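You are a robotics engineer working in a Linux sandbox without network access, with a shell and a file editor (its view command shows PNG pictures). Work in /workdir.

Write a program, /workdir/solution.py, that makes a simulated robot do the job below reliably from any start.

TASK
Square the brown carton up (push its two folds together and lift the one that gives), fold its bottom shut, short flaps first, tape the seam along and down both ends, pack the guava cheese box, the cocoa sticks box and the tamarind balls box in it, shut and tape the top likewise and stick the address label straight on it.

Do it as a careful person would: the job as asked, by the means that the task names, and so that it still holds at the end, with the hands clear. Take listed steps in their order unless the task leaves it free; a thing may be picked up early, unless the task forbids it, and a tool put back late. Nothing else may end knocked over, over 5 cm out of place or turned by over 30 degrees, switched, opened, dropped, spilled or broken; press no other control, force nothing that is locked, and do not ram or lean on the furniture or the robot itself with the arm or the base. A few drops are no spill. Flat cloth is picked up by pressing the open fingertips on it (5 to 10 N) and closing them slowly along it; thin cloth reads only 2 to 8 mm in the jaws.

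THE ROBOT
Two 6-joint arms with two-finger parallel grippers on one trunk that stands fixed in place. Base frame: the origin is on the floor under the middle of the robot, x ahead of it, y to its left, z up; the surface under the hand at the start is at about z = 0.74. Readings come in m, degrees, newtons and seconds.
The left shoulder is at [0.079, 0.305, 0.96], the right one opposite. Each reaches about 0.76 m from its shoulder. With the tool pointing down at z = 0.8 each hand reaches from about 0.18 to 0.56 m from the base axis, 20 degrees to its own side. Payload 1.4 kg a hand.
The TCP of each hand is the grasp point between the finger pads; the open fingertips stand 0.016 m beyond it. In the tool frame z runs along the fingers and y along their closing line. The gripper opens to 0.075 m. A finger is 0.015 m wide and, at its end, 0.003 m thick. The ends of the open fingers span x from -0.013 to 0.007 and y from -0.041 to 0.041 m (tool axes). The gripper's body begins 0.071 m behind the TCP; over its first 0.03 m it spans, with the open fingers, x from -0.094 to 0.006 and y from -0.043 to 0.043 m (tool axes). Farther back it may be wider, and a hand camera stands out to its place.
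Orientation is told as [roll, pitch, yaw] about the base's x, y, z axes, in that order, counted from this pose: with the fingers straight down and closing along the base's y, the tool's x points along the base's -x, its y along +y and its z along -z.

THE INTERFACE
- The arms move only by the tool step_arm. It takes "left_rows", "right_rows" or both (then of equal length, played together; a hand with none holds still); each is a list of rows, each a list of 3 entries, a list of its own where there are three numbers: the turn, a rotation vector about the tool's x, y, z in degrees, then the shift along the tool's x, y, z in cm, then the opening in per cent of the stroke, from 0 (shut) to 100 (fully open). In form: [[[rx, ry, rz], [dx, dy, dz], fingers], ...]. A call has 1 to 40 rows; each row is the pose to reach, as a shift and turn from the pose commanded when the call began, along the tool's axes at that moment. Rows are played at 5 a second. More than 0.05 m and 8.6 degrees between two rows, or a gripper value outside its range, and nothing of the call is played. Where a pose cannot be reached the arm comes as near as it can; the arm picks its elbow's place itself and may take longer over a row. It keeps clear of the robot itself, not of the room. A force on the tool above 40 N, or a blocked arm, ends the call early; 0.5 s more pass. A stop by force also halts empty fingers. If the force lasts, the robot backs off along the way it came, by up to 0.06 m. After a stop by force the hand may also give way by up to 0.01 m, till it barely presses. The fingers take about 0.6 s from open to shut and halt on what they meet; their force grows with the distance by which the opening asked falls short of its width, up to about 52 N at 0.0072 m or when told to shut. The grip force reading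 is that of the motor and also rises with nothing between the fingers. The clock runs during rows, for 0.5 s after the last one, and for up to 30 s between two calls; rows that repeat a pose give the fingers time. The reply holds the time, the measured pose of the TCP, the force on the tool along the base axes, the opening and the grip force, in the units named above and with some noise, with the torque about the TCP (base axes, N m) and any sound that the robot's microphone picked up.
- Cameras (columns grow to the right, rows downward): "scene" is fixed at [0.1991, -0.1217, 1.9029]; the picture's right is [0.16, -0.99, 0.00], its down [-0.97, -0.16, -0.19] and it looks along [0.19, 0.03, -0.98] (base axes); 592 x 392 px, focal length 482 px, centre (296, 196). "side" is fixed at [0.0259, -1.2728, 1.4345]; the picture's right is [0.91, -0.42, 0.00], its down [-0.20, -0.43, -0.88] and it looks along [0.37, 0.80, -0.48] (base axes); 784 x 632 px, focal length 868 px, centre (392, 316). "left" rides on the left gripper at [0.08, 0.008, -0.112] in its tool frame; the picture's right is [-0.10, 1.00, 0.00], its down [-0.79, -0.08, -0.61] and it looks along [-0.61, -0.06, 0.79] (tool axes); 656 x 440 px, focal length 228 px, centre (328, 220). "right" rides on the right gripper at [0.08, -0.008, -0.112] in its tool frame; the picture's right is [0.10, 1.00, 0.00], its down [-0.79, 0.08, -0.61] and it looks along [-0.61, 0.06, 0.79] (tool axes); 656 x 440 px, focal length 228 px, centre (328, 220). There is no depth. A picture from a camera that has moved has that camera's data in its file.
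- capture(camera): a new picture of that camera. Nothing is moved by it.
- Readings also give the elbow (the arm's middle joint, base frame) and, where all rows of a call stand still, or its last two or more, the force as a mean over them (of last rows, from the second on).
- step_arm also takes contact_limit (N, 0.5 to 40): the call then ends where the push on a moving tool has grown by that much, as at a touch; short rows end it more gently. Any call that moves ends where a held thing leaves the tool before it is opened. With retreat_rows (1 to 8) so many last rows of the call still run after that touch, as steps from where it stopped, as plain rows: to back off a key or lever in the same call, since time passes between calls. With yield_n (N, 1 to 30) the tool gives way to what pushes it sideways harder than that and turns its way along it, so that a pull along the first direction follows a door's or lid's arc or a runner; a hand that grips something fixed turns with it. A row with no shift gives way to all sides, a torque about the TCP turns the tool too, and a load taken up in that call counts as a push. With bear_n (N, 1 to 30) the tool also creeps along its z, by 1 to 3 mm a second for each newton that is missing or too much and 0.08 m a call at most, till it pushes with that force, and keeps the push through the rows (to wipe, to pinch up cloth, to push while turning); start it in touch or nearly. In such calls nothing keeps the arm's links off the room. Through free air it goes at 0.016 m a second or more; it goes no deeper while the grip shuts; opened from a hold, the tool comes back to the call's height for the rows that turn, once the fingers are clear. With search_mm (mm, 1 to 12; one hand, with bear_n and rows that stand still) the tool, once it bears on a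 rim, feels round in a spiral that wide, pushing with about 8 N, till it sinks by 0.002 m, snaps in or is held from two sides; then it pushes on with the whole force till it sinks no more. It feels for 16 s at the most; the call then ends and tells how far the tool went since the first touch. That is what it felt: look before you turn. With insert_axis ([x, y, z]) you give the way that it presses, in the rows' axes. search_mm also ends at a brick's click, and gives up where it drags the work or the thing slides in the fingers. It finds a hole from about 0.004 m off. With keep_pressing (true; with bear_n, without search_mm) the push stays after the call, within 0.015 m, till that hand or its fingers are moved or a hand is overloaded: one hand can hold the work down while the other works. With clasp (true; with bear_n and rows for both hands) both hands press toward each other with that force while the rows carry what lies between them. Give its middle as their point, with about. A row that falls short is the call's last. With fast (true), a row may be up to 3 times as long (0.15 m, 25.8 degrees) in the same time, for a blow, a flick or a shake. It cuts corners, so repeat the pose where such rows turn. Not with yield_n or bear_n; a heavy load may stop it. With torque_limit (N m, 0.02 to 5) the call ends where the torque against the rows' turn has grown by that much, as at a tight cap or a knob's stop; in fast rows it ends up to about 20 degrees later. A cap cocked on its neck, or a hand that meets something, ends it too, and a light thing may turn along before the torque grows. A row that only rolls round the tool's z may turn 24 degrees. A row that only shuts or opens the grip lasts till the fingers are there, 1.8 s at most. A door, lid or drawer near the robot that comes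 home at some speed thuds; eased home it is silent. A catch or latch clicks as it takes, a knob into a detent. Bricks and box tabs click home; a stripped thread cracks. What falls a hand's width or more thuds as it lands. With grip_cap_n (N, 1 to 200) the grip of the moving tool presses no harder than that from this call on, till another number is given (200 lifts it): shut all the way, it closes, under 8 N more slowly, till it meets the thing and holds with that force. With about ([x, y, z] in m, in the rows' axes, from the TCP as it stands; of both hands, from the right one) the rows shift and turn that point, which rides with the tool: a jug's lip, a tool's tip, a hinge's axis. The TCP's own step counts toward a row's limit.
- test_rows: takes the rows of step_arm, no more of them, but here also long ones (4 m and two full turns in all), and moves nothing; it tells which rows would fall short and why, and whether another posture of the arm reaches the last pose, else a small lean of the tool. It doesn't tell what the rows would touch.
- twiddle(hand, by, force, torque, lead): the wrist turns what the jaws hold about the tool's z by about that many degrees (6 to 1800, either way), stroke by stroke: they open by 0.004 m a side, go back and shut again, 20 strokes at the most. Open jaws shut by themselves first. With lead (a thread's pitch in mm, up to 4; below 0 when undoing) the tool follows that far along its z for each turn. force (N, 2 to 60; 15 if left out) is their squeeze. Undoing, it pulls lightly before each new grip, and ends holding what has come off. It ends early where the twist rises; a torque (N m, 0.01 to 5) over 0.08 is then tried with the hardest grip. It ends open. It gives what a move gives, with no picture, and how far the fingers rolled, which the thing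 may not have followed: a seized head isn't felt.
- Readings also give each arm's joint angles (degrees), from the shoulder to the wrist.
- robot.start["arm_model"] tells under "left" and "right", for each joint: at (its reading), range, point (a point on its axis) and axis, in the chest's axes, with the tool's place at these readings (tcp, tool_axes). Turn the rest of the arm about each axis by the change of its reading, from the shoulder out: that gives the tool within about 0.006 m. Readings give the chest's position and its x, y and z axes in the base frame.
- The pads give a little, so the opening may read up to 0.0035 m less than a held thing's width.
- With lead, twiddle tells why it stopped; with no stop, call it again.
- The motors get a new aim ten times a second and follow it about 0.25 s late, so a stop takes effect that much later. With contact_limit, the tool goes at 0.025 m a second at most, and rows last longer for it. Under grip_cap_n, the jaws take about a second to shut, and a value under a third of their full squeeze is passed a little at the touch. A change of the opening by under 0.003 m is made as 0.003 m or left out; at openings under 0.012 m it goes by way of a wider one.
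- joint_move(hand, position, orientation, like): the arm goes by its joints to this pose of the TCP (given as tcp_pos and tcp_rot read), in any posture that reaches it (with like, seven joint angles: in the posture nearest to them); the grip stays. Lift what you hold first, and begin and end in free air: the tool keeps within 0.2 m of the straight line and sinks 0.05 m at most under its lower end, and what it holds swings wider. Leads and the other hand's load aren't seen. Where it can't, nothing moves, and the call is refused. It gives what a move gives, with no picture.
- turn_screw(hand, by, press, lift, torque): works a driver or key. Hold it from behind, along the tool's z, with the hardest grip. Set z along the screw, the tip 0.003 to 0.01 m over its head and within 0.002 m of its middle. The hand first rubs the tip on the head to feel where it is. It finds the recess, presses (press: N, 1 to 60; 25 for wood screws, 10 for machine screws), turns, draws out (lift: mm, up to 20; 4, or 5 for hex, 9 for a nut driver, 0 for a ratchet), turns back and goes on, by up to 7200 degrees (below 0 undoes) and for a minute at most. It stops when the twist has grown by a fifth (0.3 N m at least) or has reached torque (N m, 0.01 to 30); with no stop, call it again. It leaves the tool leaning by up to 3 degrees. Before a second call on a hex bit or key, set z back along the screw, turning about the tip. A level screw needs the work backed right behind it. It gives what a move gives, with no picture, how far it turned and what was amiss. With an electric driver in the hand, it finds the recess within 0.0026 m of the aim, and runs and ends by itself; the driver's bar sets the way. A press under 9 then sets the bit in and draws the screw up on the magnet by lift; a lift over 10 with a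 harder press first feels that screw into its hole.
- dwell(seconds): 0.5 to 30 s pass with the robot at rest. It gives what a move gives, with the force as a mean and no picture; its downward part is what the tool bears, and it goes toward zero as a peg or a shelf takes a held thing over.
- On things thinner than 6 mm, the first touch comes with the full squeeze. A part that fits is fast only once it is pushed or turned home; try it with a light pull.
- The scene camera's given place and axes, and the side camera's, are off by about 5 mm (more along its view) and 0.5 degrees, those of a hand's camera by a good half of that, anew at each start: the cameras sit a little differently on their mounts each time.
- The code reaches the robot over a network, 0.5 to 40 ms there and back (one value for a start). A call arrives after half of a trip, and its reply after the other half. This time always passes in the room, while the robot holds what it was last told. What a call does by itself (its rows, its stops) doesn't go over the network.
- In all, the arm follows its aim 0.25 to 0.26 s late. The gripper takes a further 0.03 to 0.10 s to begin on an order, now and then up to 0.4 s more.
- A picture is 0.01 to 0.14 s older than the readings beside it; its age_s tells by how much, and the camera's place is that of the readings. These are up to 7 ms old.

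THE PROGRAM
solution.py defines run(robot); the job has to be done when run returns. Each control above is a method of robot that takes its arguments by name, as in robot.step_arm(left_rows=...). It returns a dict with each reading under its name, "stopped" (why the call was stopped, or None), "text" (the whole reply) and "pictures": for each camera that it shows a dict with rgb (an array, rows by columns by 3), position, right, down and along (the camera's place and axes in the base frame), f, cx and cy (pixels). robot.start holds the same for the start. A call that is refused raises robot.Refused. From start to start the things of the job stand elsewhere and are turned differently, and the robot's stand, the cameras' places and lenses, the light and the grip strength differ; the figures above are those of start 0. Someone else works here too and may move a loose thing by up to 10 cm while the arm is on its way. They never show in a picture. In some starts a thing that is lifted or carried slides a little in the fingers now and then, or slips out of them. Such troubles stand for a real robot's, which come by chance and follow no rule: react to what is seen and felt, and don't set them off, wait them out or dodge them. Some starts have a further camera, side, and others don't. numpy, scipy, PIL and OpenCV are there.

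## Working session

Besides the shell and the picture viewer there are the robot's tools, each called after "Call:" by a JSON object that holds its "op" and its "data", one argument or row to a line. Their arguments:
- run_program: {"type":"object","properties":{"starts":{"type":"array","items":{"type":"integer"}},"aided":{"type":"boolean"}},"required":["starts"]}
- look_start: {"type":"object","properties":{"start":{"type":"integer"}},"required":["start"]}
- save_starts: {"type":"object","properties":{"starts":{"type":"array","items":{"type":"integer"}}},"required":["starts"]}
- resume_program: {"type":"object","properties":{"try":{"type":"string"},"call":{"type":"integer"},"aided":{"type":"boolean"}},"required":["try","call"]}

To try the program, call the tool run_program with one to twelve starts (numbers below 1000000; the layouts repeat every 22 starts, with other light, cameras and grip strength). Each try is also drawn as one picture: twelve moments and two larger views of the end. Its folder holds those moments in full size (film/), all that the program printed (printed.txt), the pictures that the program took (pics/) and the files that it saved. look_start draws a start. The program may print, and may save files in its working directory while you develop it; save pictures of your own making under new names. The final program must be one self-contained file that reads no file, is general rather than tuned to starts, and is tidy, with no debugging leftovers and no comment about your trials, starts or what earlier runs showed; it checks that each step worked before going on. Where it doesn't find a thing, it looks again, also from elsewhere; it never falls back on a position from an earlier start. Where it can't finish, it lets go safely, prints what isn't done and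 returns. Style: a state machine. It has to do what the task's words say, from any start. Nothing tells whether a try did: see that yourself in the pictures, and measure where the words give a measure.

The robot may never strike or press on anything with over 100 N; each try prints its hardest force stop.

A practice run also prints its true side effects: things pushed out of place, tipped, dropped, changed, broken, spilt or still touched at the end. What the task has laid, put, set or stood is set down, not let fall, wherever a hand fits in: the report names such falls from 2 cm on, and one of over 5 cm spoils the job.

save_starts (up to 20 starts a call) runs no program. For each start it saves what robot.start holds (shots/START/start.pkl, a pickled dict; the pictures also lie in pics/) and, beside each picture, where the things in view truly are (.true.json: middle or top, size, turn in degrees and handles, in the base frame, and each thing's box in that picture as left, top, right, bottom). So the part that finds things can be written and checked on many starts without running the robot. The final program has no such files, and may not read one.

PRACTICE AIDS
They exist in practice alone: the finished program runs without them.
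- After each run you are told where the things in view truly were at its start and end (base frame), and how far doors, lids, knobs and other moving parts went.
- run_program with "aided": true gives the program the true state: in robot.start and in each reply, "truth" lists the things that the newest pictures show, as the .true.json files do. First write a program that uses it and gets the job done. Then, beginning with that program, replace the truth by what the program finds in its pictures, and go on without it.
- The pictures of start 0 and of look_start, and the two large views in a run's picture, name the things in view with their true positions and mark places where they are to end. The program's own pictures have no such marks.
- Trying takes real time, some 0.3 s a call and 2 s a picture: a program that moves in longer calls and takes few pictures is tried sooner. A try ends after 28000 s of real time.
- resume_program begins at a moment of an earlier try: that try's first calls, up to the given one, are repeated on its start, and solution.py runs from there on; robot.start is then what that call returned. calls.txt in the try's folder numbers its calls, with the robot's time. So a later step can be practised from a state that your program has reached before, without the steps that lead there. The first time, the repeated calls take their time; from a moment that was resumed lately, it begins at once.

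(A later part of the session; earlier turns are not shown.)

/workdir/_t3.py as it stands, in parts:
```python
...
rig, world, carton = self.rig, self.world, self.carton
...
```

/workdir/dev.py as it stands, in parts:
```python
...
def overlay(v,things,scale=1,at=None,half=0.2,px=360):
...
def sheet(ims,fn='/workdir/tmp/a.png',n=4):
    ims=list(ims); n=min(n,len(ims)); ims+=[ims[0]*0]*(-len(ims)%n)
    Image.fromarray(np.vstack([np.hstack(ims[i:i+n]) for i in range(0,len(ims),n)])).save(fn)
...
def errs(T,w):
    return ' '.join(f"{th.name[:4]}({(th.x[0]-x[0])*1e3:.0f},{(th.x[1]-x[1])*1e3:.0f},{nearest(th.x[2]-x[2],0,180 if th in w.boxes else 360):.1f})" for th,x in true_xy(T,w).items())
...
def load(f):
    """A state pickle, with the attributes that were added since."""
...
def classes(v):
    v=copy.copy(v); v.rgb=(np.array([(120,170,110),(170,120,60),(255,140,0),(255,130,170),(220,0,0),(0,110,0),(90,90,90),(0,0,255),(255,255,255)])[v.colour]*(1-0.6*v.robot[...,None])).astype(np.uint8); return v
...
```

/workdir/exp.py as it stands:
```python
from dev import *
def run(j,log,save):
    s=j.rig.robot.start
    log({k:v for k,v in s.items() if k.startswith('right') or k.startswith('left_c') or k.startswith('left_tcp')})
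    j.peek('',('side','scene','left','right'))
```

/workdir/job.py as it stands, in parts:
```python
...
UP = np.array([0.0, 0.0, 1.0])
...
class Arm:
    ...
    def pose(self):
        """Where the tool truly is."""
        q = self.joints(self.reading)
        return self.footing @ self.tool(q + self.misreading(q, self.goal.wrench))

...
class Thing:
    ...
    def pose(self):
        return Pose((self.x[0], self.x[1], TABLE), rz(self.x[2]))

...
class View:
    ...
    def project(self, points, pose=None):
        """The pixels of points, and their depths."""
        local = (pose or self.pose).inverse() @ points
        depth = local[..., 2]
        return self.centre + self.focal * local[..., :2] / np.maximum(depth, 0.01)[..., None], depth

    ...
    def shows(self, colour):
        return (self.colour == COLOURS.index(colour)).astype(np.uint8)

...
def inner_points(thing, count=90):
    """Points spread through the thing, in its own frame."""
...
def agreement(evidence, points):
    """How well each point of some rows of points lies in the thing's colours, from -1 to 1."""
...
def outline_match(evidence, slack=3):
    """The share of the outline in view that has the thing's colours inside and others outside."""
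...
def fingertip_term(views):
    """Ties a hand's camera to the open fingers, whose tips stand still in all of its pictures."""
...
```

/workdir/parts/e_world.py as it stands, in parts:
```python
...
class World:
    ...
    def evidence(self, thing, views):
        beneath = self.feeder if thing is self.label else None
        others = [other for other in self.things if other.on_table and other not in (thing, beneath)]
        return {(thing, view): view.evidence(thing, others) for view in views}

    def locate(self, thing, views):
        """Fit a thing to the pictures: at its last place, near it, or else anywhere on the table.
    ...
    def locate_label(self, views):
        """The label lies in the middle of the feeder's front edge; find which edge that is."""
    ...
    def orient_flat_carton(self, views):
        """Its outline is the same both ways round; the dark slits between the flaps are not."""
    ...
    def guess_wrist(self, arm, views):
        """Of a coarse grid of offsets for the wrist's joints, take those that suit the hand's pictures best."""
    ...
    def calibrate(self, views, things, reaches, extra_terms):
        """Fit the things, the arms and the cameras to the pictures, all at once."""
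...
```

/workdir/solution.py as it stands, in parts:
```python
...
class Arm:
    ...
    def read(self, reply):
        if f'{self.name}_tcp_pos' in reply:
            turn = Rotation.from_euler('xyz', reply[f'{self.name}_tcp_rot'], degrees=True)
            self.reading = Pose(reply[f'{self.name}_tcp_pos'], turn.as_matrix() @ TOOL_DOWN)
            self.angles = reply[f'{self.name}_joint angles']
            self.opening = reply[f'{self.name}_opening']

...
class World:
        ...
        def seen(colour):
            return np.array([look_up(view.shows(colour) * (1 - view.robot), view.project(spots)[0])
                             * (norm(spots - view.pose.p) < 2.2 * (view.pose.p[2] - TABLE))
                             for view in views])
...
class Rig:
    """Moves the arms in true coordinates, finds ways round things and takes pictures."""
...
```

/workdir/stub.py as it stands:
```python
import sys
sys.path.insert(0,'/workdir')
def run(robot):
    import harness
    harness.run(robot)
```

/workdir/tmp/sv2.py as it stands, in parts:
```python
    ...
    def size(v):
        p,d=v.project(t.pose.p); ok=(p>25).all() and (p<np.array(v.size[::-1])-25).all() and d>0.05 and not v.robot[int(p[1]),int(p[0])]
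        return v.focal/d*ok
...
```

View /workdir/runs/169_start133/film.png

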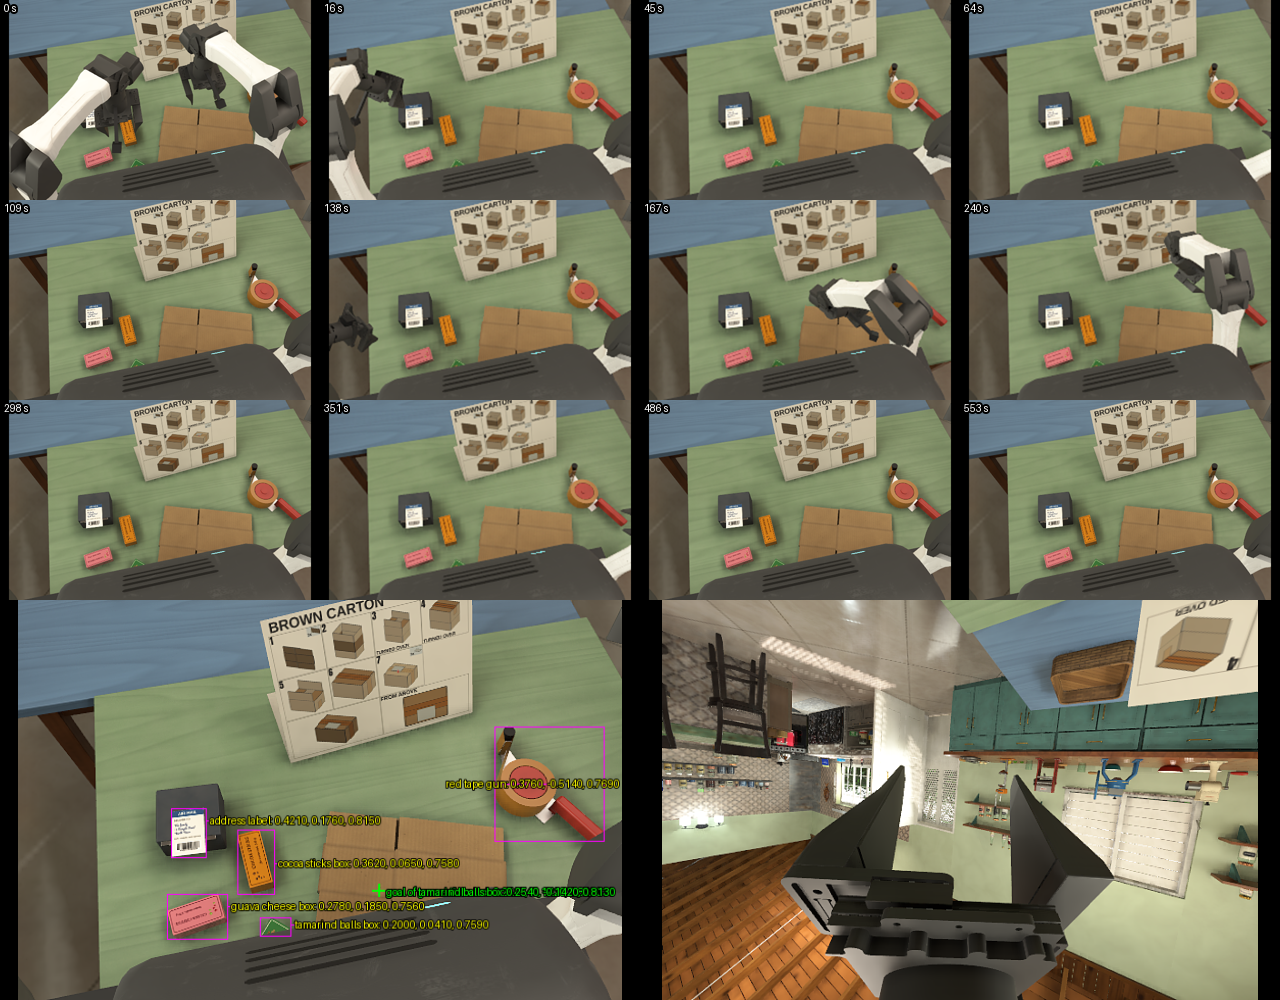

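```bash
cd /workdir && cat harness.py; cat R; head -12 runs/169_start133/calls.txt | cut -c1-200; sed -n 140,200p parts/e_world.py
```

```text
"""Dev wrapper: runs job.STATES with logging, overlays, pickles and resume."""
import os,sys,glob,pickle,traceback,time,json
from dev import *
CFG=json.load(open('/workdir/cfg.json'))
def log(*a):
    with open('log.txt','a') as f: print(*a,file=f)
class Spy:
    def __init__(s,robot): s.r=robot; s.start=robot.start; s.Refused=robot.Refused; s.n=0; s.t=robot.start['time']; s.truth={}; s.fresh=set()
    def __getattr__(s,name):
        def f(**kw):
            try: r=getattr(s.r,name)(**kw)
            except s.Refused as e: log('   REFUSED',name,e); raise
            s.n+=1; s.t=r.get('time',s.t)
            if CFG.get('forces') and name=='step_arm': log(f'   ({s.n})',len(kw.get('right_rows') or kw.get('left_rows')),*[f"{h[0]} F{np.round(r[h+'_contact_force'])} T{np.round(r[h+'_torque'],1)} p{np.array(r[h+'_tcp_pos'])} o{r[h+'_opening']}" for h in CFG['forces']])
            if name!='capture': s.fresh=set()
            else:
                for t in r.get('truth') or []: k=t['name'].replace('brown carton ',''); s.truth[k]=t; s.fresh.add(k)
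            h=[l for l in r['text'].splitlines() if l.startswith('heard')]
            if r.get('stopped') or h not in ([],['heard: rip']) or 'out of reach' in r['text']: log(f'   [{s.n}]',r.get('stopped') or '',*h,*[l[:200] for l in r['text'].splitlines() if 'out of reach' in l])
            return r
        return f
def carton_truth(spy):
    t={k:v for k,v in spy.truth.items() if k in spy.fresh}; g=lambda n:t.get(n,{}).get('now',np.nan); c=t.get('brown carton',{})
    P=[(np.array(t[a]['pivot'])+t[b]['pivot'])/2 for a,b in(('front top flap','back bottom flap'),('back top flap','front bottom flap'),('left top flap','right bottom flap'),('right top flap','left bottom flap')) if a in t and b in t]
    f=lambda l:' '.join(f'{v:.0f}' for v in l)
    return f"mid {np.mean(P,0) if P else None} yaw {c.get('yaw')} wall {g('left wall'):.1f} botLFRB {f([g(x+' bottom flap') for x in('left','front','right','back')])} top {f([g(x+' top flap') for x in('left','front','right','back')])}"
def instrument(spy):
    os.makedirs('im',exist_ok=True); os.makedirs('st',exist_ok=True)
    locate=World.locate
    def loc(w,thing,views,*a,**k):
        before=thing.x.copy()
        if len(views)<=3 or thing is w.boxes[-1]: pickle.dump((w,thing,views,spy.truth),open(f'im/{spy.n:04d}.pkl','wb'))
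        ok=locate(w,thing,views,*a,**k)
        if len(views)>3 and ok: return ok
        tr=''
        if thing is w.carton: tr=carton_truth(spy)
        elif thing in true_xy(spy.truth,w): tr=true_xy(spy.truth,w)[thing]
        ag=outline_match(w.evidence(thing,views))
        if len(views)>1 or not ok: log(f'  [{spy.n}] {thing.name[:5]} {"" if ok else "LOST"} {ag:.2f}',thing.x[:2],f'{thing.x[2]:.1f}','|',tr)
        if 1<len(views)<=3: sheet([overlay(v,[thing],at=thing.blocks().mean((0,1)),half=0.22 if thing in(w.carton,w.gun) else 0.12,px=300) for v in views],f'im/{spy.n:04d}.png')
        return ok
    World.locate=loc; fs=World.fit_shape
    def fit_shape(w,views):
        r=fs(w,views); log(f'      shape {outline_match(w.evidence(w.carton,views)):.2f}',w.carton.x[:2],' '.join(f'{v:.0f}' for v in w.carton.x[2:])); return r
    World.fit_shape=fit_shape
    def peek(j,tag='',cams=('side','scene')):
        ims=[]
        for c in cams:
            if c in spy.start['pictures'] or c!='side' or getattr(j,'has_side',0):
                p=spy.capture(camera=c)['pictures'][c]; v=View(p,{'left':j.left,'right':j.right}.get(c) or Mount(),j.rig.arms,{})
                ims.append(overlay(v,[],at=j.carton.middle.p+(0,0,0.03),half=0.24,px=300))
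        sheet(ims,f'im/{spy.n:04d}p.png')
        log(f'  [{spy.n}] peek {tag}',carton_truth(spy),*[f'{a.name[0]} err {((a.pose@TIP-a.goal@TIP)*1e3).round()}' for a in j.rig.arms])
    Job.peek=peek; job.log=log; rl=Strip.roll
    def roll(s,st,rips):
        try: rl(s,st,rips)
        finally: log(f'  [{spy.n}] roll',(s.offset*1e3).round(),s.rig.heard.count('rip'),'of',rips,f'seat {(s.seat.x-s.seat.first)[0]*1e3:.0f} {s.seat.x[3]:.1f}')
    Strip.roll=roll; ke=Skills.seems_moved; ft=job.fit
    def keep_eye_on(j,thing,arm):
        def fit(priors,ev,*a):
            ft(priors,ev,*a); (s,v),=ev; d=norm(s.x[:2]-thing.x[:2])*1e3; g=(agreement(ev,thing.pose@inner_points(thing)[None])<-0.2).mean()
            if d>5 or g>0.2 or abs(s.x[2]-thing.x[2])>4: log(f'  [{spy.n}] eye {thing.name[:5]} {d:.0f} mm {s.x[2]-thing.x[2]:.0f} deg gone {g:.2f}'); sheet([overlay(v,[s])],f'im/{spy.n:04d}e.png')
        job.fit=fit
        try: return ke(j,thing,arm)
        finally: job.fit=ft
    Skills.seems_moved=keep_eye_on
    mt=Rig.move_together
    def stepwise(rig,ways,*a,**k):
        t=next(t for t in traceback.extract_stack()[::-1] if t.filename.endswith(('job.py','exp.py')) and t.name!='move'); n=len(next(iter(ways.values())))
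        every=CFG.get('step',{}).get(t.name)
        if not every:
            mt(rig,ways,*a,**k)
            if t.name=='swing':
                b=spy.job.carton.base.inverse(); log('     swing',*[f'{a.name[0]} lag {(b.R@a.lag*1e3).round()}' for a in rig.arms])
                if CFG.get('swing'): spy.job.peek('',('side','scene','left','right'))
            return
        for i in range(0,n,every):
            mt(rig,{arm:w[i:i+every] for arm,w in ways.items()},*a,**k); spy.job.peek(f'{t.name}:{t.lineno}/{min(i+every,n)}',CFG.get('cams',['side']))
    Rig.move_together=stepwise
def run(robot):
    spy=Spy(robot); instrument(spy); k=0
    if robot.start['time']>0:
        j,k,spy.n,spy.truth=load(CFG['resume']); j.rig.robot=spy
        k=[n for n,*_ in job.STATES].index(CFG.get('state') or k)
    else: j=Job(spy); j.has_side='side' in robot.start['pictures']
    fails=0; rounds=0; spy.job=j
    def save(name):
        j.rig.robot=None; pickle.dump((j,name,spy.n,spy.truth),open(f'st/{spy.n}.pkl','wb')); j.rig.robot=spy
    if CFG.get('exp'):
        import exp
        try: exp.run(j,log,save)
        except Exception: log(traceback.format_exc()[-600:])
        return save('survey the table')
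    class Stop(Exception): pass
    def wrap(name,f):
        def step(j):
            nonlocal fails
            save(name)
            if name==CFG.get('stop'): raise Stop
            log(f'[{spy.n}] t={spy.t:.0f} {name}')
            try: f(j)
            except Moved as e: log('   again:',e); raise
            except Trouble as e:
                log('   TROUBLE:',e,[f'{t.name}:{t.lineno}' for t in traceback.extract_tb(e.__traceback__)[1:]]); fails+=1; j.peek('trouble',('side','scene','left','right'))
                if fails>CFG.get('fails',0): raise Stop
                raise
            if f is Job.survey: log('   ',errs(spy.truth,j.world))
        return name,step
    job.STATES[:]=[wrap(*s) for s in job.STATES]; job.print=log; t0=time.time()
    try: j.run(k)
    except Stop: pass
    except Exception: log(traceback.format_exc())
    log(f'[{spy.n}] t={spy.t:.0f} end, real {time.time()-t0:.0f} cpu {time.process_time():.0f}')
#!/bin/bash
# R try call [state] [stop] : set cfg for a resume
python3 -c "
import json,sys; a=sys.argv[1:]+['','']; json.dump({'resume':f'/workdir/runs/{a[0]}/st/{a[1]}.pkl','state':a[2],'stop':a[3],'exp':'$EXP','step':{k.split(':')[0]:int(k.split(':')[1]) for k in '$STEP'.split()},'forces':'$FORCES'.split(),'cams':'${CAMS:-side}'.split()},open('/workdir/cfg.json','w'))" "$@"; ls /workdir/runs/$1/st/$2.pkl
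1 3.8 s step_arm
2 4.5 s joint_move
3 7.7 s step_arm
4 8.4 s joint_move
5 8.4 s capture
6 16.4 s step_arm
7 16.4 s capture
8 18.4 s step_arm
9 18.5 s capture
10 20.1 s step_arm
11 20.1 s capture
12 23.3 s step_arm
        views = [view for view in views if view.owner is arm]
        sights = [(self.evidence(thing, views), thing.pose @ inner_points(thing)[None])
                  for thing in self.things if thing.on_table]

        def suits(offsets):
            arm.x[3:6] = offsets
            return sum(agreement(*sight).mean() for sight in sights) - 0.01 * norm(offsets)

        arm.x[3:6] = max(itertools.product(range(-8, 9, 2), repeat=3), key=suits)

    def calibrate(self, views, things, reaches, extra_terms):
        """Fit the things, the arms and the cameras to the pictures, all at once."""
        priors = {view.owner: 0 * view.owner.x for view in views}
        priors.update({thing: thing.x.copy() for thing in things})
        evidence = {}
        for thing in things:
            evidence.update(self.evidence(thing, views))
        fit(priors, evidence, reaches, extra_terms)
        for view in views:
            view.mask_robot()
        for arm in views[0].postures:
            arm.goal = arm.pose


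def largest_patch(mask):
    count, labels, stats, _ = cv2.connectedComponentsWithStats(
        cv2.morphologyEx(mask.astype(np.uint8), cv2.MORPH_OPEN, np.ones((2, 2))))
    if count < 2:
        raise Trouble('the table is not in view')
    return labels == 1 + stats[1:, cv2.CC_STAT_AREA].argmax()
```

View /workdir/runs/169_start146/film.png

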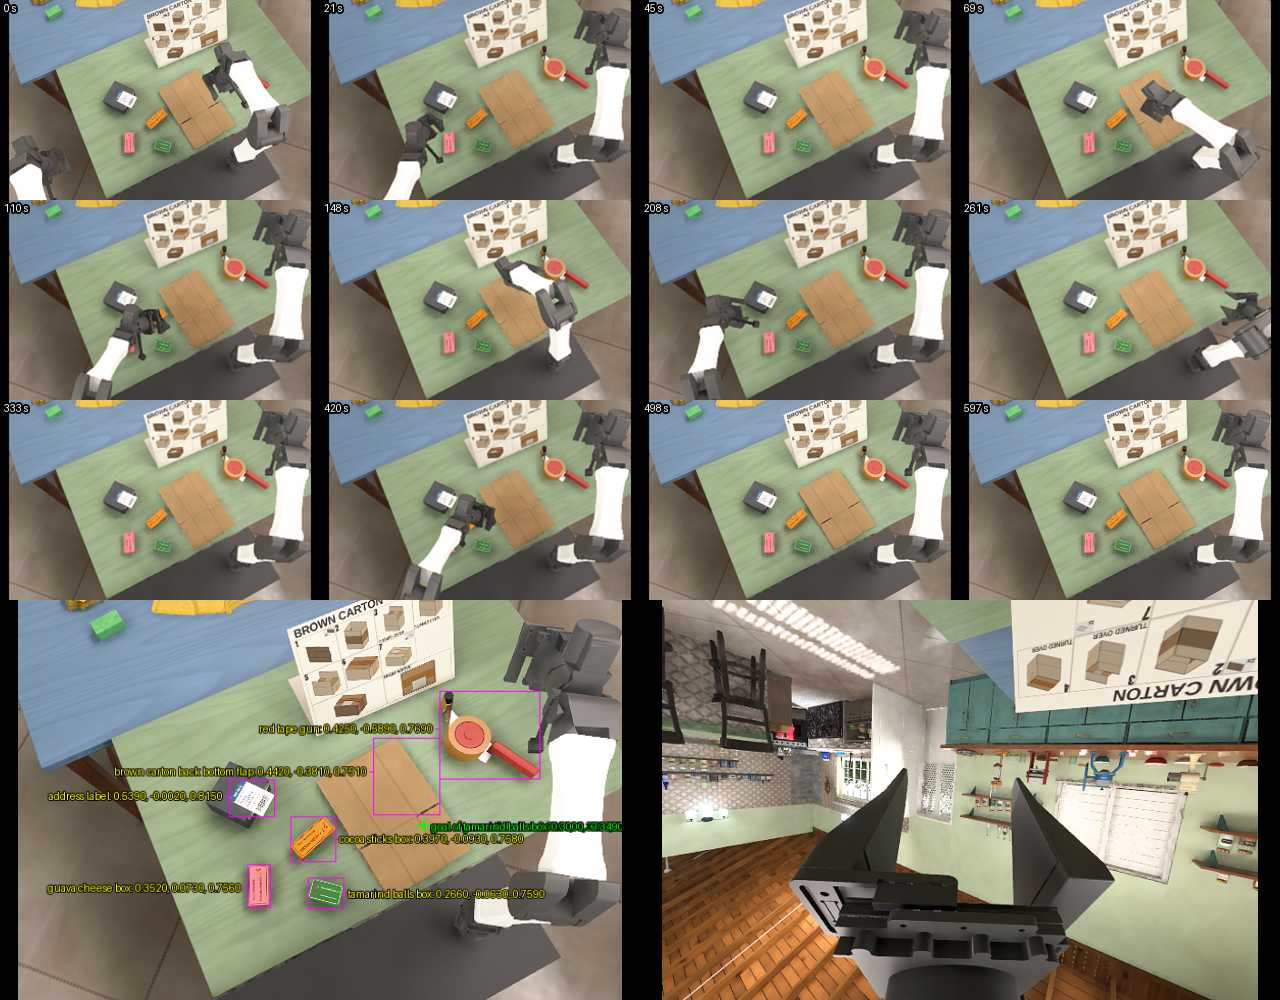

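View /workdir/runs/169_start128/film.png

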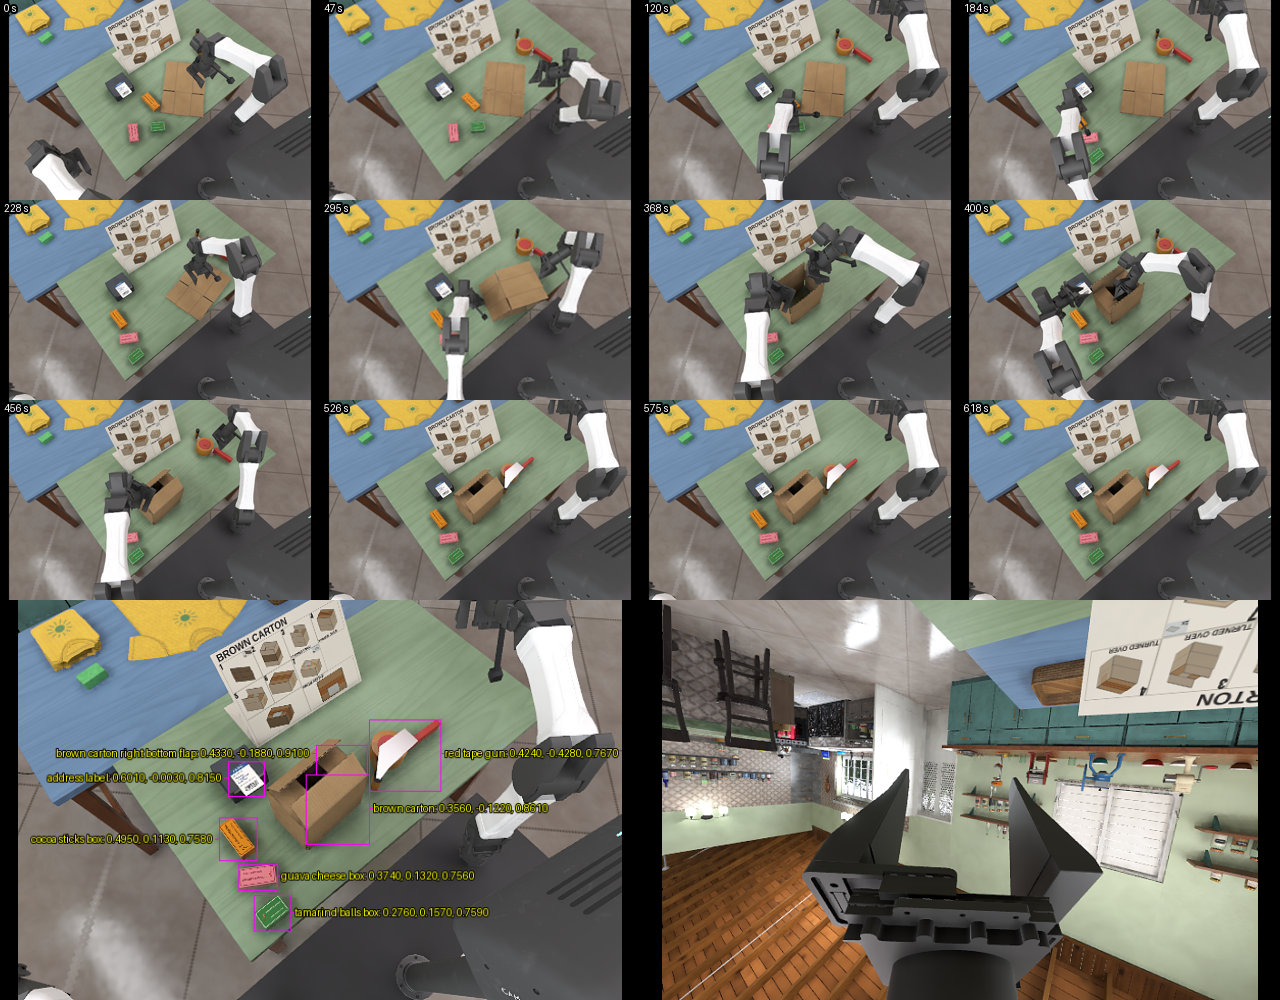

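```bash
cd /workdir && python3 - <<'EOF'
s=open('harness.py').read()
s=s.replace("""    mt=Rig.move_together
""","""    lk=Rig.look; seen=[]; ftt=job.fingertip_term
    def look(rig,*a,**k):
        v=lk(rig,*a,**k)
        if spy.n<130: seen.append(v)
        return v
    def tips(views):
        if not os.path.exists('pre.pkl'):
            j=spy.job; j.rig.robot=None; pickle.dump((j,seen,spy.truth),open('pre.pkl','wb')); j.rig.robot=spy
        return ftt(views)
    Rig.look=look; job.fingertip_term=tips
    mt=Rig.move_together
""")
open('harness.py','w').write(s)
EOF
echo '{"fails":0,"stop":"lay out the work"}' > cfg.json; cp stub.py solution.py; nproc; grep -n "class Gun" -A75 parts/*.py | cut -d- -f3- | head -120
```

```text
2
parts/c_things.py:60:class Gun(Thing):
    """The tape gun on its side: the handle toward -x, the roller toward +x.

    The last entry of x tells whether it stands on its edge instead, as it may after a fall.
    """

    period = 360
    MIDDLE = 0.029
    HUB = np.array([0.038, 0.0075, 0])
    CORE = disc(HUB, 0.0355, 0.055, 0.056)
    ROLLER = np.array([0.1415, -0.0505, MIDDLE])
    RADIUS = 0.012
    GRIP = Pose((-0.04, -0.017, 0.024), aim(180, 90))
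    SLIDING_GRIPS = [Pose((x, -0.017, 0.028), aim(0, dip))
                     for x, dip in ((-0.08, 90), (-0.07, 75), (-0.11, 90), (-0.1, 65))] + [GRIP]
    ON_EDGE = tip_at((HUB[0], 0, 0.054), rx(-90) @ rz(-21), HUB + MIDDLE * UP)
    weight, jaws = 3.5, 0.05
    BALLS = np.vstack([beads((-0.14, -0.017, MIDDLE), (-0.03, -0.017, MIDDLE), 0.019, 5),
                       beads((0.1, -0.03, MIDDLE), (0.135, -0.046, MIDDLE), 0.022, 2)])

    def __init__(self):
        handle = block((-0.153, -0.027, 0.013), (-0.02, -0.008, 0.045))
        self.balls = np.vstack([self.BALLS] + [(*(self.HUB + rz(60 * k) @ (0.03, 0, self.MIDDLE)), 0.025)
                                               for k in range(6)])
        super().__init__('tape gun', {'red': 1, 'orange': 1, 'pink': 0.8, 'card': 0.8},
                         np.array([handle, *disc(self.HUB, 0.054, 0.004, 0.054)]))
        self.x, self.sigma = np.zeros(4), np.r_[self.sigma, 0]

    @property
    def on_edge(self):
        return self.x[3] > 0

    @property
    def stance(self):
        return self.ON_EDGE if self.on_edge else Pose()

    @property
    def home_pose(self):
        return Pose((*self.home[:2], TABLE), rz(self.home[2]))

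    def guises(self):
        return [np.r_[self.x[:3], on_edge] for on_edge in ((0, 1) if self.handled or self.on_edge else (0,))]

    def shape(self):
        return self.stance @ self.parts

    def bulk(self):
        head = block((0.08, -0.063, 0), (0.154, 0, 0.056))
        return self.pose @ self.stance @ np.array([head, self.parts[0], *self.parts[1::2]])


class Label(Thing):
    """The white part of the label. The end that stands out from the feeder lies toward -x."""

    SHEET = block((-0.045, -0.03, -0.0002), (0.033, 0.03, 0.0002))
    SEAT, FREE = Pose((-0.043, 0, 0)), 0.03
    balls = lattice((-0.045, -0.03, -0.01), (0.045, 0.03, 0))
    weight, thinnest = 0, -math.inf

    def __init__(self):
        super().__init__('address label', {'white': 1})
        self.sigma = np.array([0.003, 0.003, 1.0])
        self.stance = Pose(0.075 * UP)

    def shape(self):
        return self.stance @ self.SHEET[None]

    @staticmethod
    def tipped(angle, x):
        """The sheet's frame with its free end raised by an angle, about a line across it."""
        return tip_at((x, 0, 0), ry(angle), (x, 0, 0))

    @staticmethod
    def grip(slant, roll):
        """A tool pose with the fingers flat on the free end."""
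        return tip_at((-0.027 - abs(slant) * 1e-4, -slant * 2e-4, 0), aim(slant, 0, roll))
```

Call:
{"op": "run_program", "data": {
  "starts": [133,146],
  "aided": true
}}

```text
start 133: the program ran to its end; ended at 109 s after 51 calls; force stops 0; side effects: none; picture: runs/170_start133/film.png
truly, at the start (base frame, m): guava cheese box middle [0.278, 0.185, 0.756], turned 98.0 degrees; brown carton inside top [0.254, -0.142, 0.813], turned -109.0 degrees; cocoa sticks box middle [0.362, 0.065, 0.758], turned 5.0 degrees; tamarind balls box middle [0.2, 0.041, 0.759], turned -131.0 degrees; address label middle [0.421, 0.176, 0.815], turned -94.0 degrees; brown carton front top flap middle [0.378, -0.183, 0.742], turned to 0.0 degrees (shut 90.0, open 0.0); brown carton left top flap middle [0.386, -0.149, 0.748], turned to 0.0 degrees (shut 90.0, open 0.0); brown carton left wall middle [0.307, -0.123, 0.748], turned to 2.0 degrees (shut 90.0, open 0.0); brown carton back top flap middle [0.334, -0.316, 0.751], turned to 0.0 degrees (shut 90.0, open 0.0); brown carton back wall middle [0.252, -0.289, 0.751], turned to 178.0 degrees (shut 90.0, open 0.0); brown carton right top flap middle [0.319, -0.348, 0.744], turned to -0.0 degrees (shut 90.0, open 0.0); brown carton left bottom flap middle [0.229, -0.096, 0.748], turned to 0.0 degrees (shut 90.0, open 0.0); brown carton front bottom flap middle [0.214, -0.128, 0.742], turned to 0.0 degrees (shut 90.0, open 0.0); brown carton right wall middle [0.241, -0.322, 0.744], turned to 2.0 degrees (shut 90.0, open 0.0); brown carton back bottom flap middle [0.17, -0.261, 0.751], turned to 0.0 degrees (shut 90.0, open 0.0); brown carton right bottom flap middle [0.162, -0.296, 0.744], turned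 to -0.0 degrees (shut 90.0, open 0.0)
truly, at the end (base frame, m): guava cheese box middle [0.278, 0.185, 0.756], turned 98.0 degrees; brown carton inside top [0.254, -0.142, 0.813], turned -109.0 degrees; cocoa sticks box middle [0.362, 0.065, 0.758], turned 5.0 degrees; tamarind balls box middle [0.2, 0.041, 0.759], turned -131.0 degrees; address label middle [0.421, 0.176, 0.815], turned -94.0 degrees; red tape gun middle [0.376, -0.514, 0.769], turned 27.0 degrees
truly, parts that move: brown carton front top flap turns from 90 (shut) to 0 (open) degrees: 0 at the start, 0 to 0 on the way, 0 at the end; brown carton left top flap turns from 90 (shut) to 0 (open) degrees: 0 at the start, 0 to 0 on the way, 0 at the end; brown carton left wall turns from 90 (shut) to 0 (open) degrees: 2 at the start, 2 to 2 on the way, 2 at the end; brown carton back top flap turns from 90 (shut) to 0 (open) degrees: 0 at the start, 0 to 0 on the way, 0 at the end; brown carton back wall turns from 90 (shut) to 0 (open) degrees: 178 at the start, 178 to 178 on the way, 178 at the end; brown carton right top flap turns from 90 (shut) to 0 (open) degrees: -0 at the start, -0 to -0 on the way, -0 at the end; brown carton left bottom flap turns from 90 (shut) to 0 (open) degrees: 0 at the start, 0 to 0 on the way, 0 at the end; brown carton front bottom flap turns from 90 (shut) to 0 (open) degrees: 0 at the start, 0 to 0 on the way, 0 at the end

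start 146: the program ran to its end; ended at 95 s after 51 calls; force stops 0; side effects: none; picture: runs/170_start146/film.png
truly, at the start (base frame, m): brown carton middle [0.297, -0.304, 0.742], turned 4.0 degrees; guava cheese box middle [0.352, 0.073, 0.756], turned 157.0 degrees; brown carton inside top [0.3, -0.349, 0.813], turned 4.0 degrees; cocoa sticks box middle [0.397, -0.093, 0.758], turned 106.0 degrees; tamarind balls box middle [0.266, -0.063, 0.759], turned -131.0 degrees; address label middle [0.539, -0.002, 0.815], turned -53.0 degrees; brown carton left bottom flap middle [0.267, -0.389, 0.748], turned to 0.0 degrees (shut 90.0, open 0.0); brown carton front bottom flap middle [0.303, -0.39, 0.742], turned to 0.0 degrees (shut 90.0, open 0.0); brown carton left wall middle [0.262, -0.307, 0.748], turned to 2.0 degrees (shut 90.0, open 0.0); brown carton back bottom flap middle [0.442, -0.381, 0.751], turned to 0.0 degrees (shut 90.0, open 0.0); brown carton back wall middle [0.436, -0.295, 0.751], turned to 178.0 degrees (shut 90.0, open 0.0); brown carton left top flap middle [0.256, -0.224, 0.748], turned to 0.0 degrees (shut 90.0, open 0.0); brown carton right bottom flap middle [0.477, -0.375, 0.744], turned to -0.0 degrees (shut 90.0, open 0.0); brown carton front top flap middle [0.291, -0.218, 0.742], turned to 0.0 degrees (shut 90.0, open 0.0); brown carton back top flap middle [0.43, -0.209, 0.751], turned to 0.0 degrees (shut 90.0, open 0.0); brown carton right top flap middle [0.466, -0.21, 0.744], turned to -0.0 degrees (shut 90.0, open 0.0)
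truly, at the end (base frame, m): brown carton middle [0.297, -0.304, 0.742], turned 4.0 degrees; guava cheese box middle [0.352, 0.073, 0.756], turned 157.0 degrees; brown carton inside top [0.3, -0.349, 0.813], turned 4.0 degrees; cocoa sticks box middle [0.397, -0.093, 0.758], turned 106.0 degrees; tamarind balls box middle [0.266, -0.063, 0.759], turned -131.0 degrees; address label middle [0.539, -0.002, 0.815], turned -53.0 degrees; red tape gun middle [0.425, -0.589, 0.769], turned 24.0 degrees
truly, parts that move: brown carton left bottom flap turns from 90 (shut) to 0 (open) degrees: 0 at the start, 0 to 0 on the way, 0 at the end; brown carton front bottom flap turns from 90 (shut) to 0 (open) degrees: 0 at the start, 0 to 0 on the way, 0 at the end; brown carton left wall turns from 90 (shut) to 0 (open) degrees: 2 at the start, 2 to 2 on the way, 2 at the end; brown carton back bottom flap turns from 90 (shut) to 0 (open) degrees: 0 at the start, 0 to 0 on the way, 0 at the end; brown carton back wall turns from 90 (shut) to 0 (open) degrees: 178 at the start, 178 to 178 on the way, 178 at the end; brown carton left top flap turns from 90 (shut) to 0 (open) degrees: 0 at the start, 0 to 0 on the way, 0 at the end; brown carton right bottom flap turns from 90 (shut) to 0 (open) degrees: -0 at the start, -0 to -0 on the way, -0 at the end; brown carton front top flap turns from 90 (shut) to 0 (open) degrees: 0 at the start, 0 to 0 on the way, 0 at the end
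```

```bash
cd /workdir; cat runs/170_start133/log.txt runs/170_start146/log.txt | cut -c1-220; ls runs/170_start133 runs/170_start146; sed -n 1,58p parts/c_things.py
```

```text
[0] t=0 survey the table
  [5] brown LOST 0.00 [0. 0.] 0.0 | mid None yaw None wall nan botLFRB nan nan nan nan top nan nan nan nan
  [5] tamar LOST 0.00 [0. 0.] 0.0 | [   0.2      0.041 -131.   ]
  [47] brown LOST 0.00 [0. 0.] 0.0 | mid None yaw None wall nan botLFRB nan nan nan nan top nan nan nan nan
  [47] brown LOST 0.00 [0. 0.] 0.0 | mid None yaw None wall nan botLFRB nan nan nan nan top nan nan nan nan
  [47] tape  LOST 0.15 [ 0.387 -0.513] 28.0 | [ 0.376 -0.514 27.   ]
  [47] guava LOST 0.20 [0.29  0.184] -83.4 | [ 0.278  0.185 98.   ]
  [47] tamar LOST 0.00 [0. 0.] 0.0 | [   0.2      0.041 -131.   ]
   TROUBLE: the brown carton is not to be seen ['survey:1882']
  [51] peek trouble mid None yaw -109.0 wall nan botLFRB nan nan nan nan top nan nan nan nan l err [-3.  1. -2.] r err [ 1.  2. -1.]
[51] t=78 end, real 152 cpu 72
[0] t=0 survey the table
   TROUBLE: the address label is not to be seen ['survey:1882']
  [51] peek trouble mid None yaw 4.0 wall nan botLFRB nan nan nan nan top nan nan nan nan l err [0. 0. 0.] r err [0. 0. 0.]
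[51] t=78 end, real 100 cpu 24
runs/170_start133:
calls.txt
film
film.png
im
log.txt
pics
pre.pkl
printed.txt
solution.py
st

runs/170_start146:
calls.txt
film
film.png
im
log.txt
pics
pre.pkl
printed.txt
solution.py
st
# ------------------------------------------------------------------------------ the things

class Thing:
    """A thing on the table, made of cuboids. x begins with its place and yaw."""

    period, thinnest = 180, 0.01

    def __init__(self, name, colours, parts=None):
        self.name, self.colours, self.parts = name, colours, parts
        self.x = np.zeros(3)
        self.sigma = np.array([0.03, 0.03, 15.0])
        self.on_table = self.handled = False
        self.home = None

    @property
    def pose(self):
        return Pose((self.x[0], self.x[1], TABLE), rz(self.x[2]))

    def put(self, pose):
        self.x[:3] = *pose.p[:2], pose.yaw

    def guises(self):
        """The values of x for all the ways in which the thing may rest on its place."""
        return [self.x.copy()]

    def shape(self):
        return self.parts

    def blocks(self):
        return self.pose @ self.shape()

    def bulk(self):
        """The cuboids that the arms keep clear of."""
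        return self.blocks()


class Box(Thing):
    HANG = 0.036

    def __init__(self, name, colours, size, weight=0.0):
        length, width, height = self.size = size
        self.weight, self.jaws = weight, width + 0.022
        self.balls = np.vstack([beads(((height - length) / 2, y, height / 2), ((length - height) / 2, y, height / 2),
                                      height / 2, 4) for y in ((height - width) / 2, (width - height) / 2)])
        corners = block((-length / 2, -width / 2, 0), (length / 2, width / 2, height))
        super().__init__(name, colours, corners[None])

    def grip(self, turn, shift, lean, cant, raised_for=0):
        """A tool pose across the box, leaning along it and canted to one side."""
        height = 0.021 + 0.0006 * max(abs(cant), abs(raised_for))
        return Pose(R=rz(turn)) @ Pose((shift, 0, height), rx(cant) @ aim(0, 90 - lean))

    def end_grip(self, turn):
        """A tool pose at one end, such that the other end hangs down when the tool is upright."""
        reach, height = self.size[0] - 0.02, self.size[2] - 0.014
        lean = math.degrees((self.HANG - height) / reach)
        return Pose(R=rz(turn)) @ tip_at((self.size[0] / 2 - reach, 0, height), aim(0, 90 - lean))
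```

```bash
cd /workdir && cat > _t.py <<'EOF'
from dev import *
j,views,T=pickle.load(open('runs/170_start146/pre.pkl','rb')); w=j.world; rig=j.rig
print(errs(T,w),w.feeder.x)
fingers=[fingertip_term([v for v in views if v.owner is a]) for a in rig.arms]
for a in rig.arms: w.guess_wrist(a,views); print(a.x)
for reaches in ((20,14,10,7,5),(10,7,5)):
    w.calibrate(views,[t for t in w.things if t.on_table],reaches,fingers); w.orient_flat_carton(views); print(errs(T,w),w.feeder.x)
print([(t.name[:5],w.locate(t,views),round(outline_match(w.evidence(t,views)),2)) for t in w.things]); print(errs(T,w),w.feeder.x)
print(w.locate_label(views),w.label.x,agreement(w.evidence(w.label,views),w.label.pose@inner_points(w.label)[None]).mean())
print([a.x for a in rig.arms],rig.scene.x)
vs=[v for v in views if (lambda p,d:d>0.05 and 0<p[0]<v.size[1] and 0<p[1]<v.size[0])(*v.project(w.feeder.pose.p))][:9]
sheet([overlay(u,[w.feeder,w.label],at=w.feeder.pose.p+0.05*UP,half=0.14,px=200) for v in vs for u in(v,classes(v))],n=6)
EOF
time python3 _t.py
```

```text
tape(-1,-15,-0.3) addr(-539,2,-37.0) brow(0,-13,-0.2) guav(4,-11,-0.6) coco(4,-12,-0.0) tama(2,-11,-0.3) [ 0.577  0.009 36.563]
[ 0.  0.  0. -2.  0. -2.  0.  0.  0.  0.  0.  0.  0.  0.  0.  0.  0.]
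[0. 0. 0. 0. 0. 4. 0. 0. 0. 0. 0. 0. 0. 0. 0. 0. 0.]
tape(3,0,0.6) addr(-539,2,-37.0) brow(5,-1,-0.1) guav(6,1,0.1) coco(6,1,0.8) tama(5,2,0.1) [ 0.582  0.024 37.374]
tape(4,1,0.6) addr(-539,2,-37.0) brow(5,-0,-0.1) guav(6,2,0.2) coco(6,1,0.8) tama(5,3,0.1) [ 0.582  0.025 37.441]
[('brown', True, np.float64(0.92)), ('tape ', True, np.float64(0.82)), ('label', True, np.float64(0.76)), ('guava', True, np.float64(0.79)), ('cocoa', True, np.float64(0.96)), ('tamar', True, np.float64(0.87))]
tape(4,1,0.6) addr(-539,2,-37.0) brow(5,0,-0.1) guav(6,2,0.1) coco(6,1,0.9) tama(5,3,0.2) [ 0.582  0.025 37.339]
False [ 0.545 -0.002 37.018] -0.47243255
[array([-0.266,  0.427, -0.123, -2.051,  1.48 , -1.687, -0.   ,  0.001,  0.004,  0.524, -0.648,  0.002, -0.001, -0.   ,  0.24 , -0.116, -0.164]), array([ 0.031,  0.772,  0.043, -1.449,  0.448,  0.952, -0.   , -0.001,  0.001,  0.103, -1.176, -0.001, -0.   ,  0.003,  0.092, -0.194,  0.159])] [-0.001 -0.     0.001 -0.136 -0.604 -0.133]
real	0m17.531s
user	0m18.021s
sys	0m0.248s
```

View /workdir/tmp/a.png

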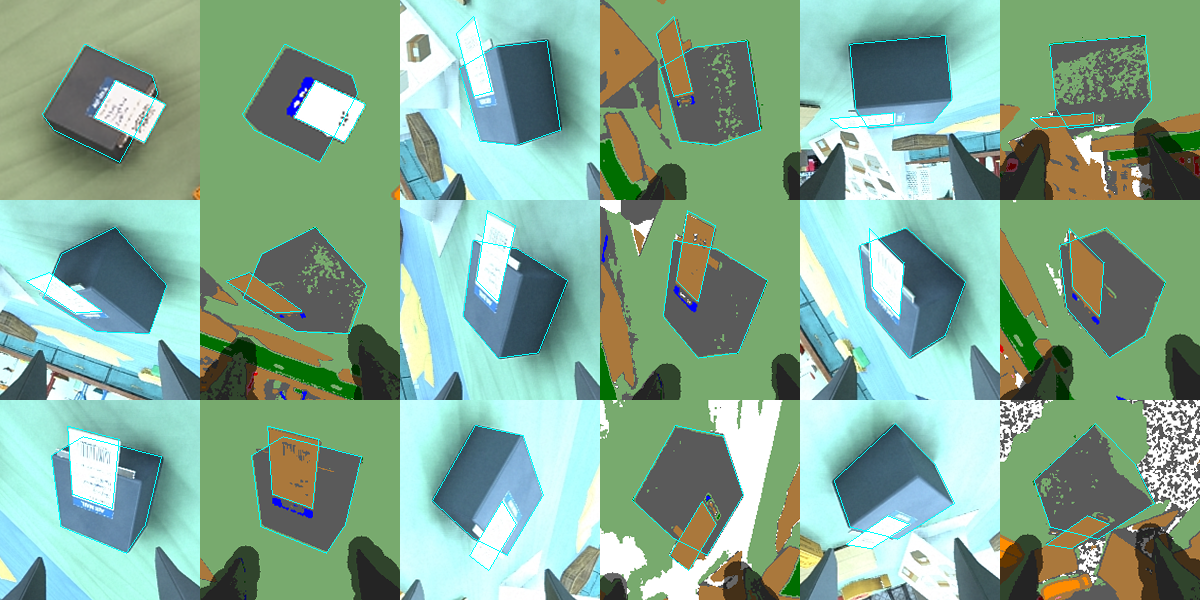

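```bash
cd /workdir && cat > _t.py <<'EOF'
from dev import *
j,views,T=pickle.load(open('runs/170_start146/pre.pkl','rb')); w=j.world; rig=j.rig
L=[v for v in views if v.owner is j.left]
print(np.array(rig.table_tints[j.left]))
for v in L[:6]:
    m=v.rgb.min(2); print([(k,round(float((m>k).mean()),3)) for k in(200,220,235,245,252)], np.median(v.rgb[v.shows('table')>0],0), np.median(v.rgb[(v.shows('card')>0)&(m<200)],0))
sheet([cv2.resize(u.rgb,None,fx=.5,fy=.5,interpolation=cv2.INTER_AREA) for v in L[:8] for u in(v,classes(v))],n=4)
j,views,T=pickle.load(open('runs/170_start133/pre.pkl','rb')); w=j.world; rig=j.rig
print(w.top.origin,w.top.half,w.top.axes)
sheet([cv2.resize(u.rgb,(328,220),interpolation=cv2.INTER_AREA) for v in views[:1]+views[1::3] for u in(v,classes(v))],'tmp/b.png',n=4)
EOF
time python3 _t.py
```

```text
[[-0.351 -0.027  5.546]
 [-0.353 -0.038  5.441]
 [-0.365 -0.061  5.514]
 [-0.375 -0.062  5.45 ]
 [-0.356 -0.053  5.492]
 [-0.371 -0.059  5.495]
 [-0.175 -0.103  5.464]
 [-0.259 -0.     5.553]
 [-0.199 -0.074  5.549]
 [-0.191 -0.     5.554]]
[(200, 0.261), (220, 0.216), (235, 0.143), (245, 0.113), (252, 0.079)] [176. 252. 245.] [129. 134. 116.]
[(200, 0.275), (220, 0.205), (235, 0.133), (245, 0.101), (252, 0.071)] [165. 240. 237.] [133. 129. 106.]
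[(200, 0.273), (220, 0.211), (235, 0.14), (245, 0.113), (252, 0.077)] [168. 246. 232.] [153. 136. 101.]
[(200, 0.207), (220, 0.143), (235, 0.103), (245, 0.084), (252, 0.061)] [159. 233. 221.] [123. 121. 103.]
[(200, 0.3), (220, 0.216), (235, 0.156), (245, 0.124), (252, 0.087)] [168. 244. 235.] [137. 138. 119.]
[(200, 0.217), (220, 0.18), (235, 0.153), (245, 0.134), (252, 0.101)] [164. 240. 234.] [142. 138. 122.]
[[-0.225 -0.53   0.74 ]] [[0.6   0.325 0.005]] [[[ 0.  1.  0.]
  [-1.  0.  0.]
  [ 0.  0.  1.]]]
real	0m0.871s
user	0m0.959s
sys	0m0.111s
```

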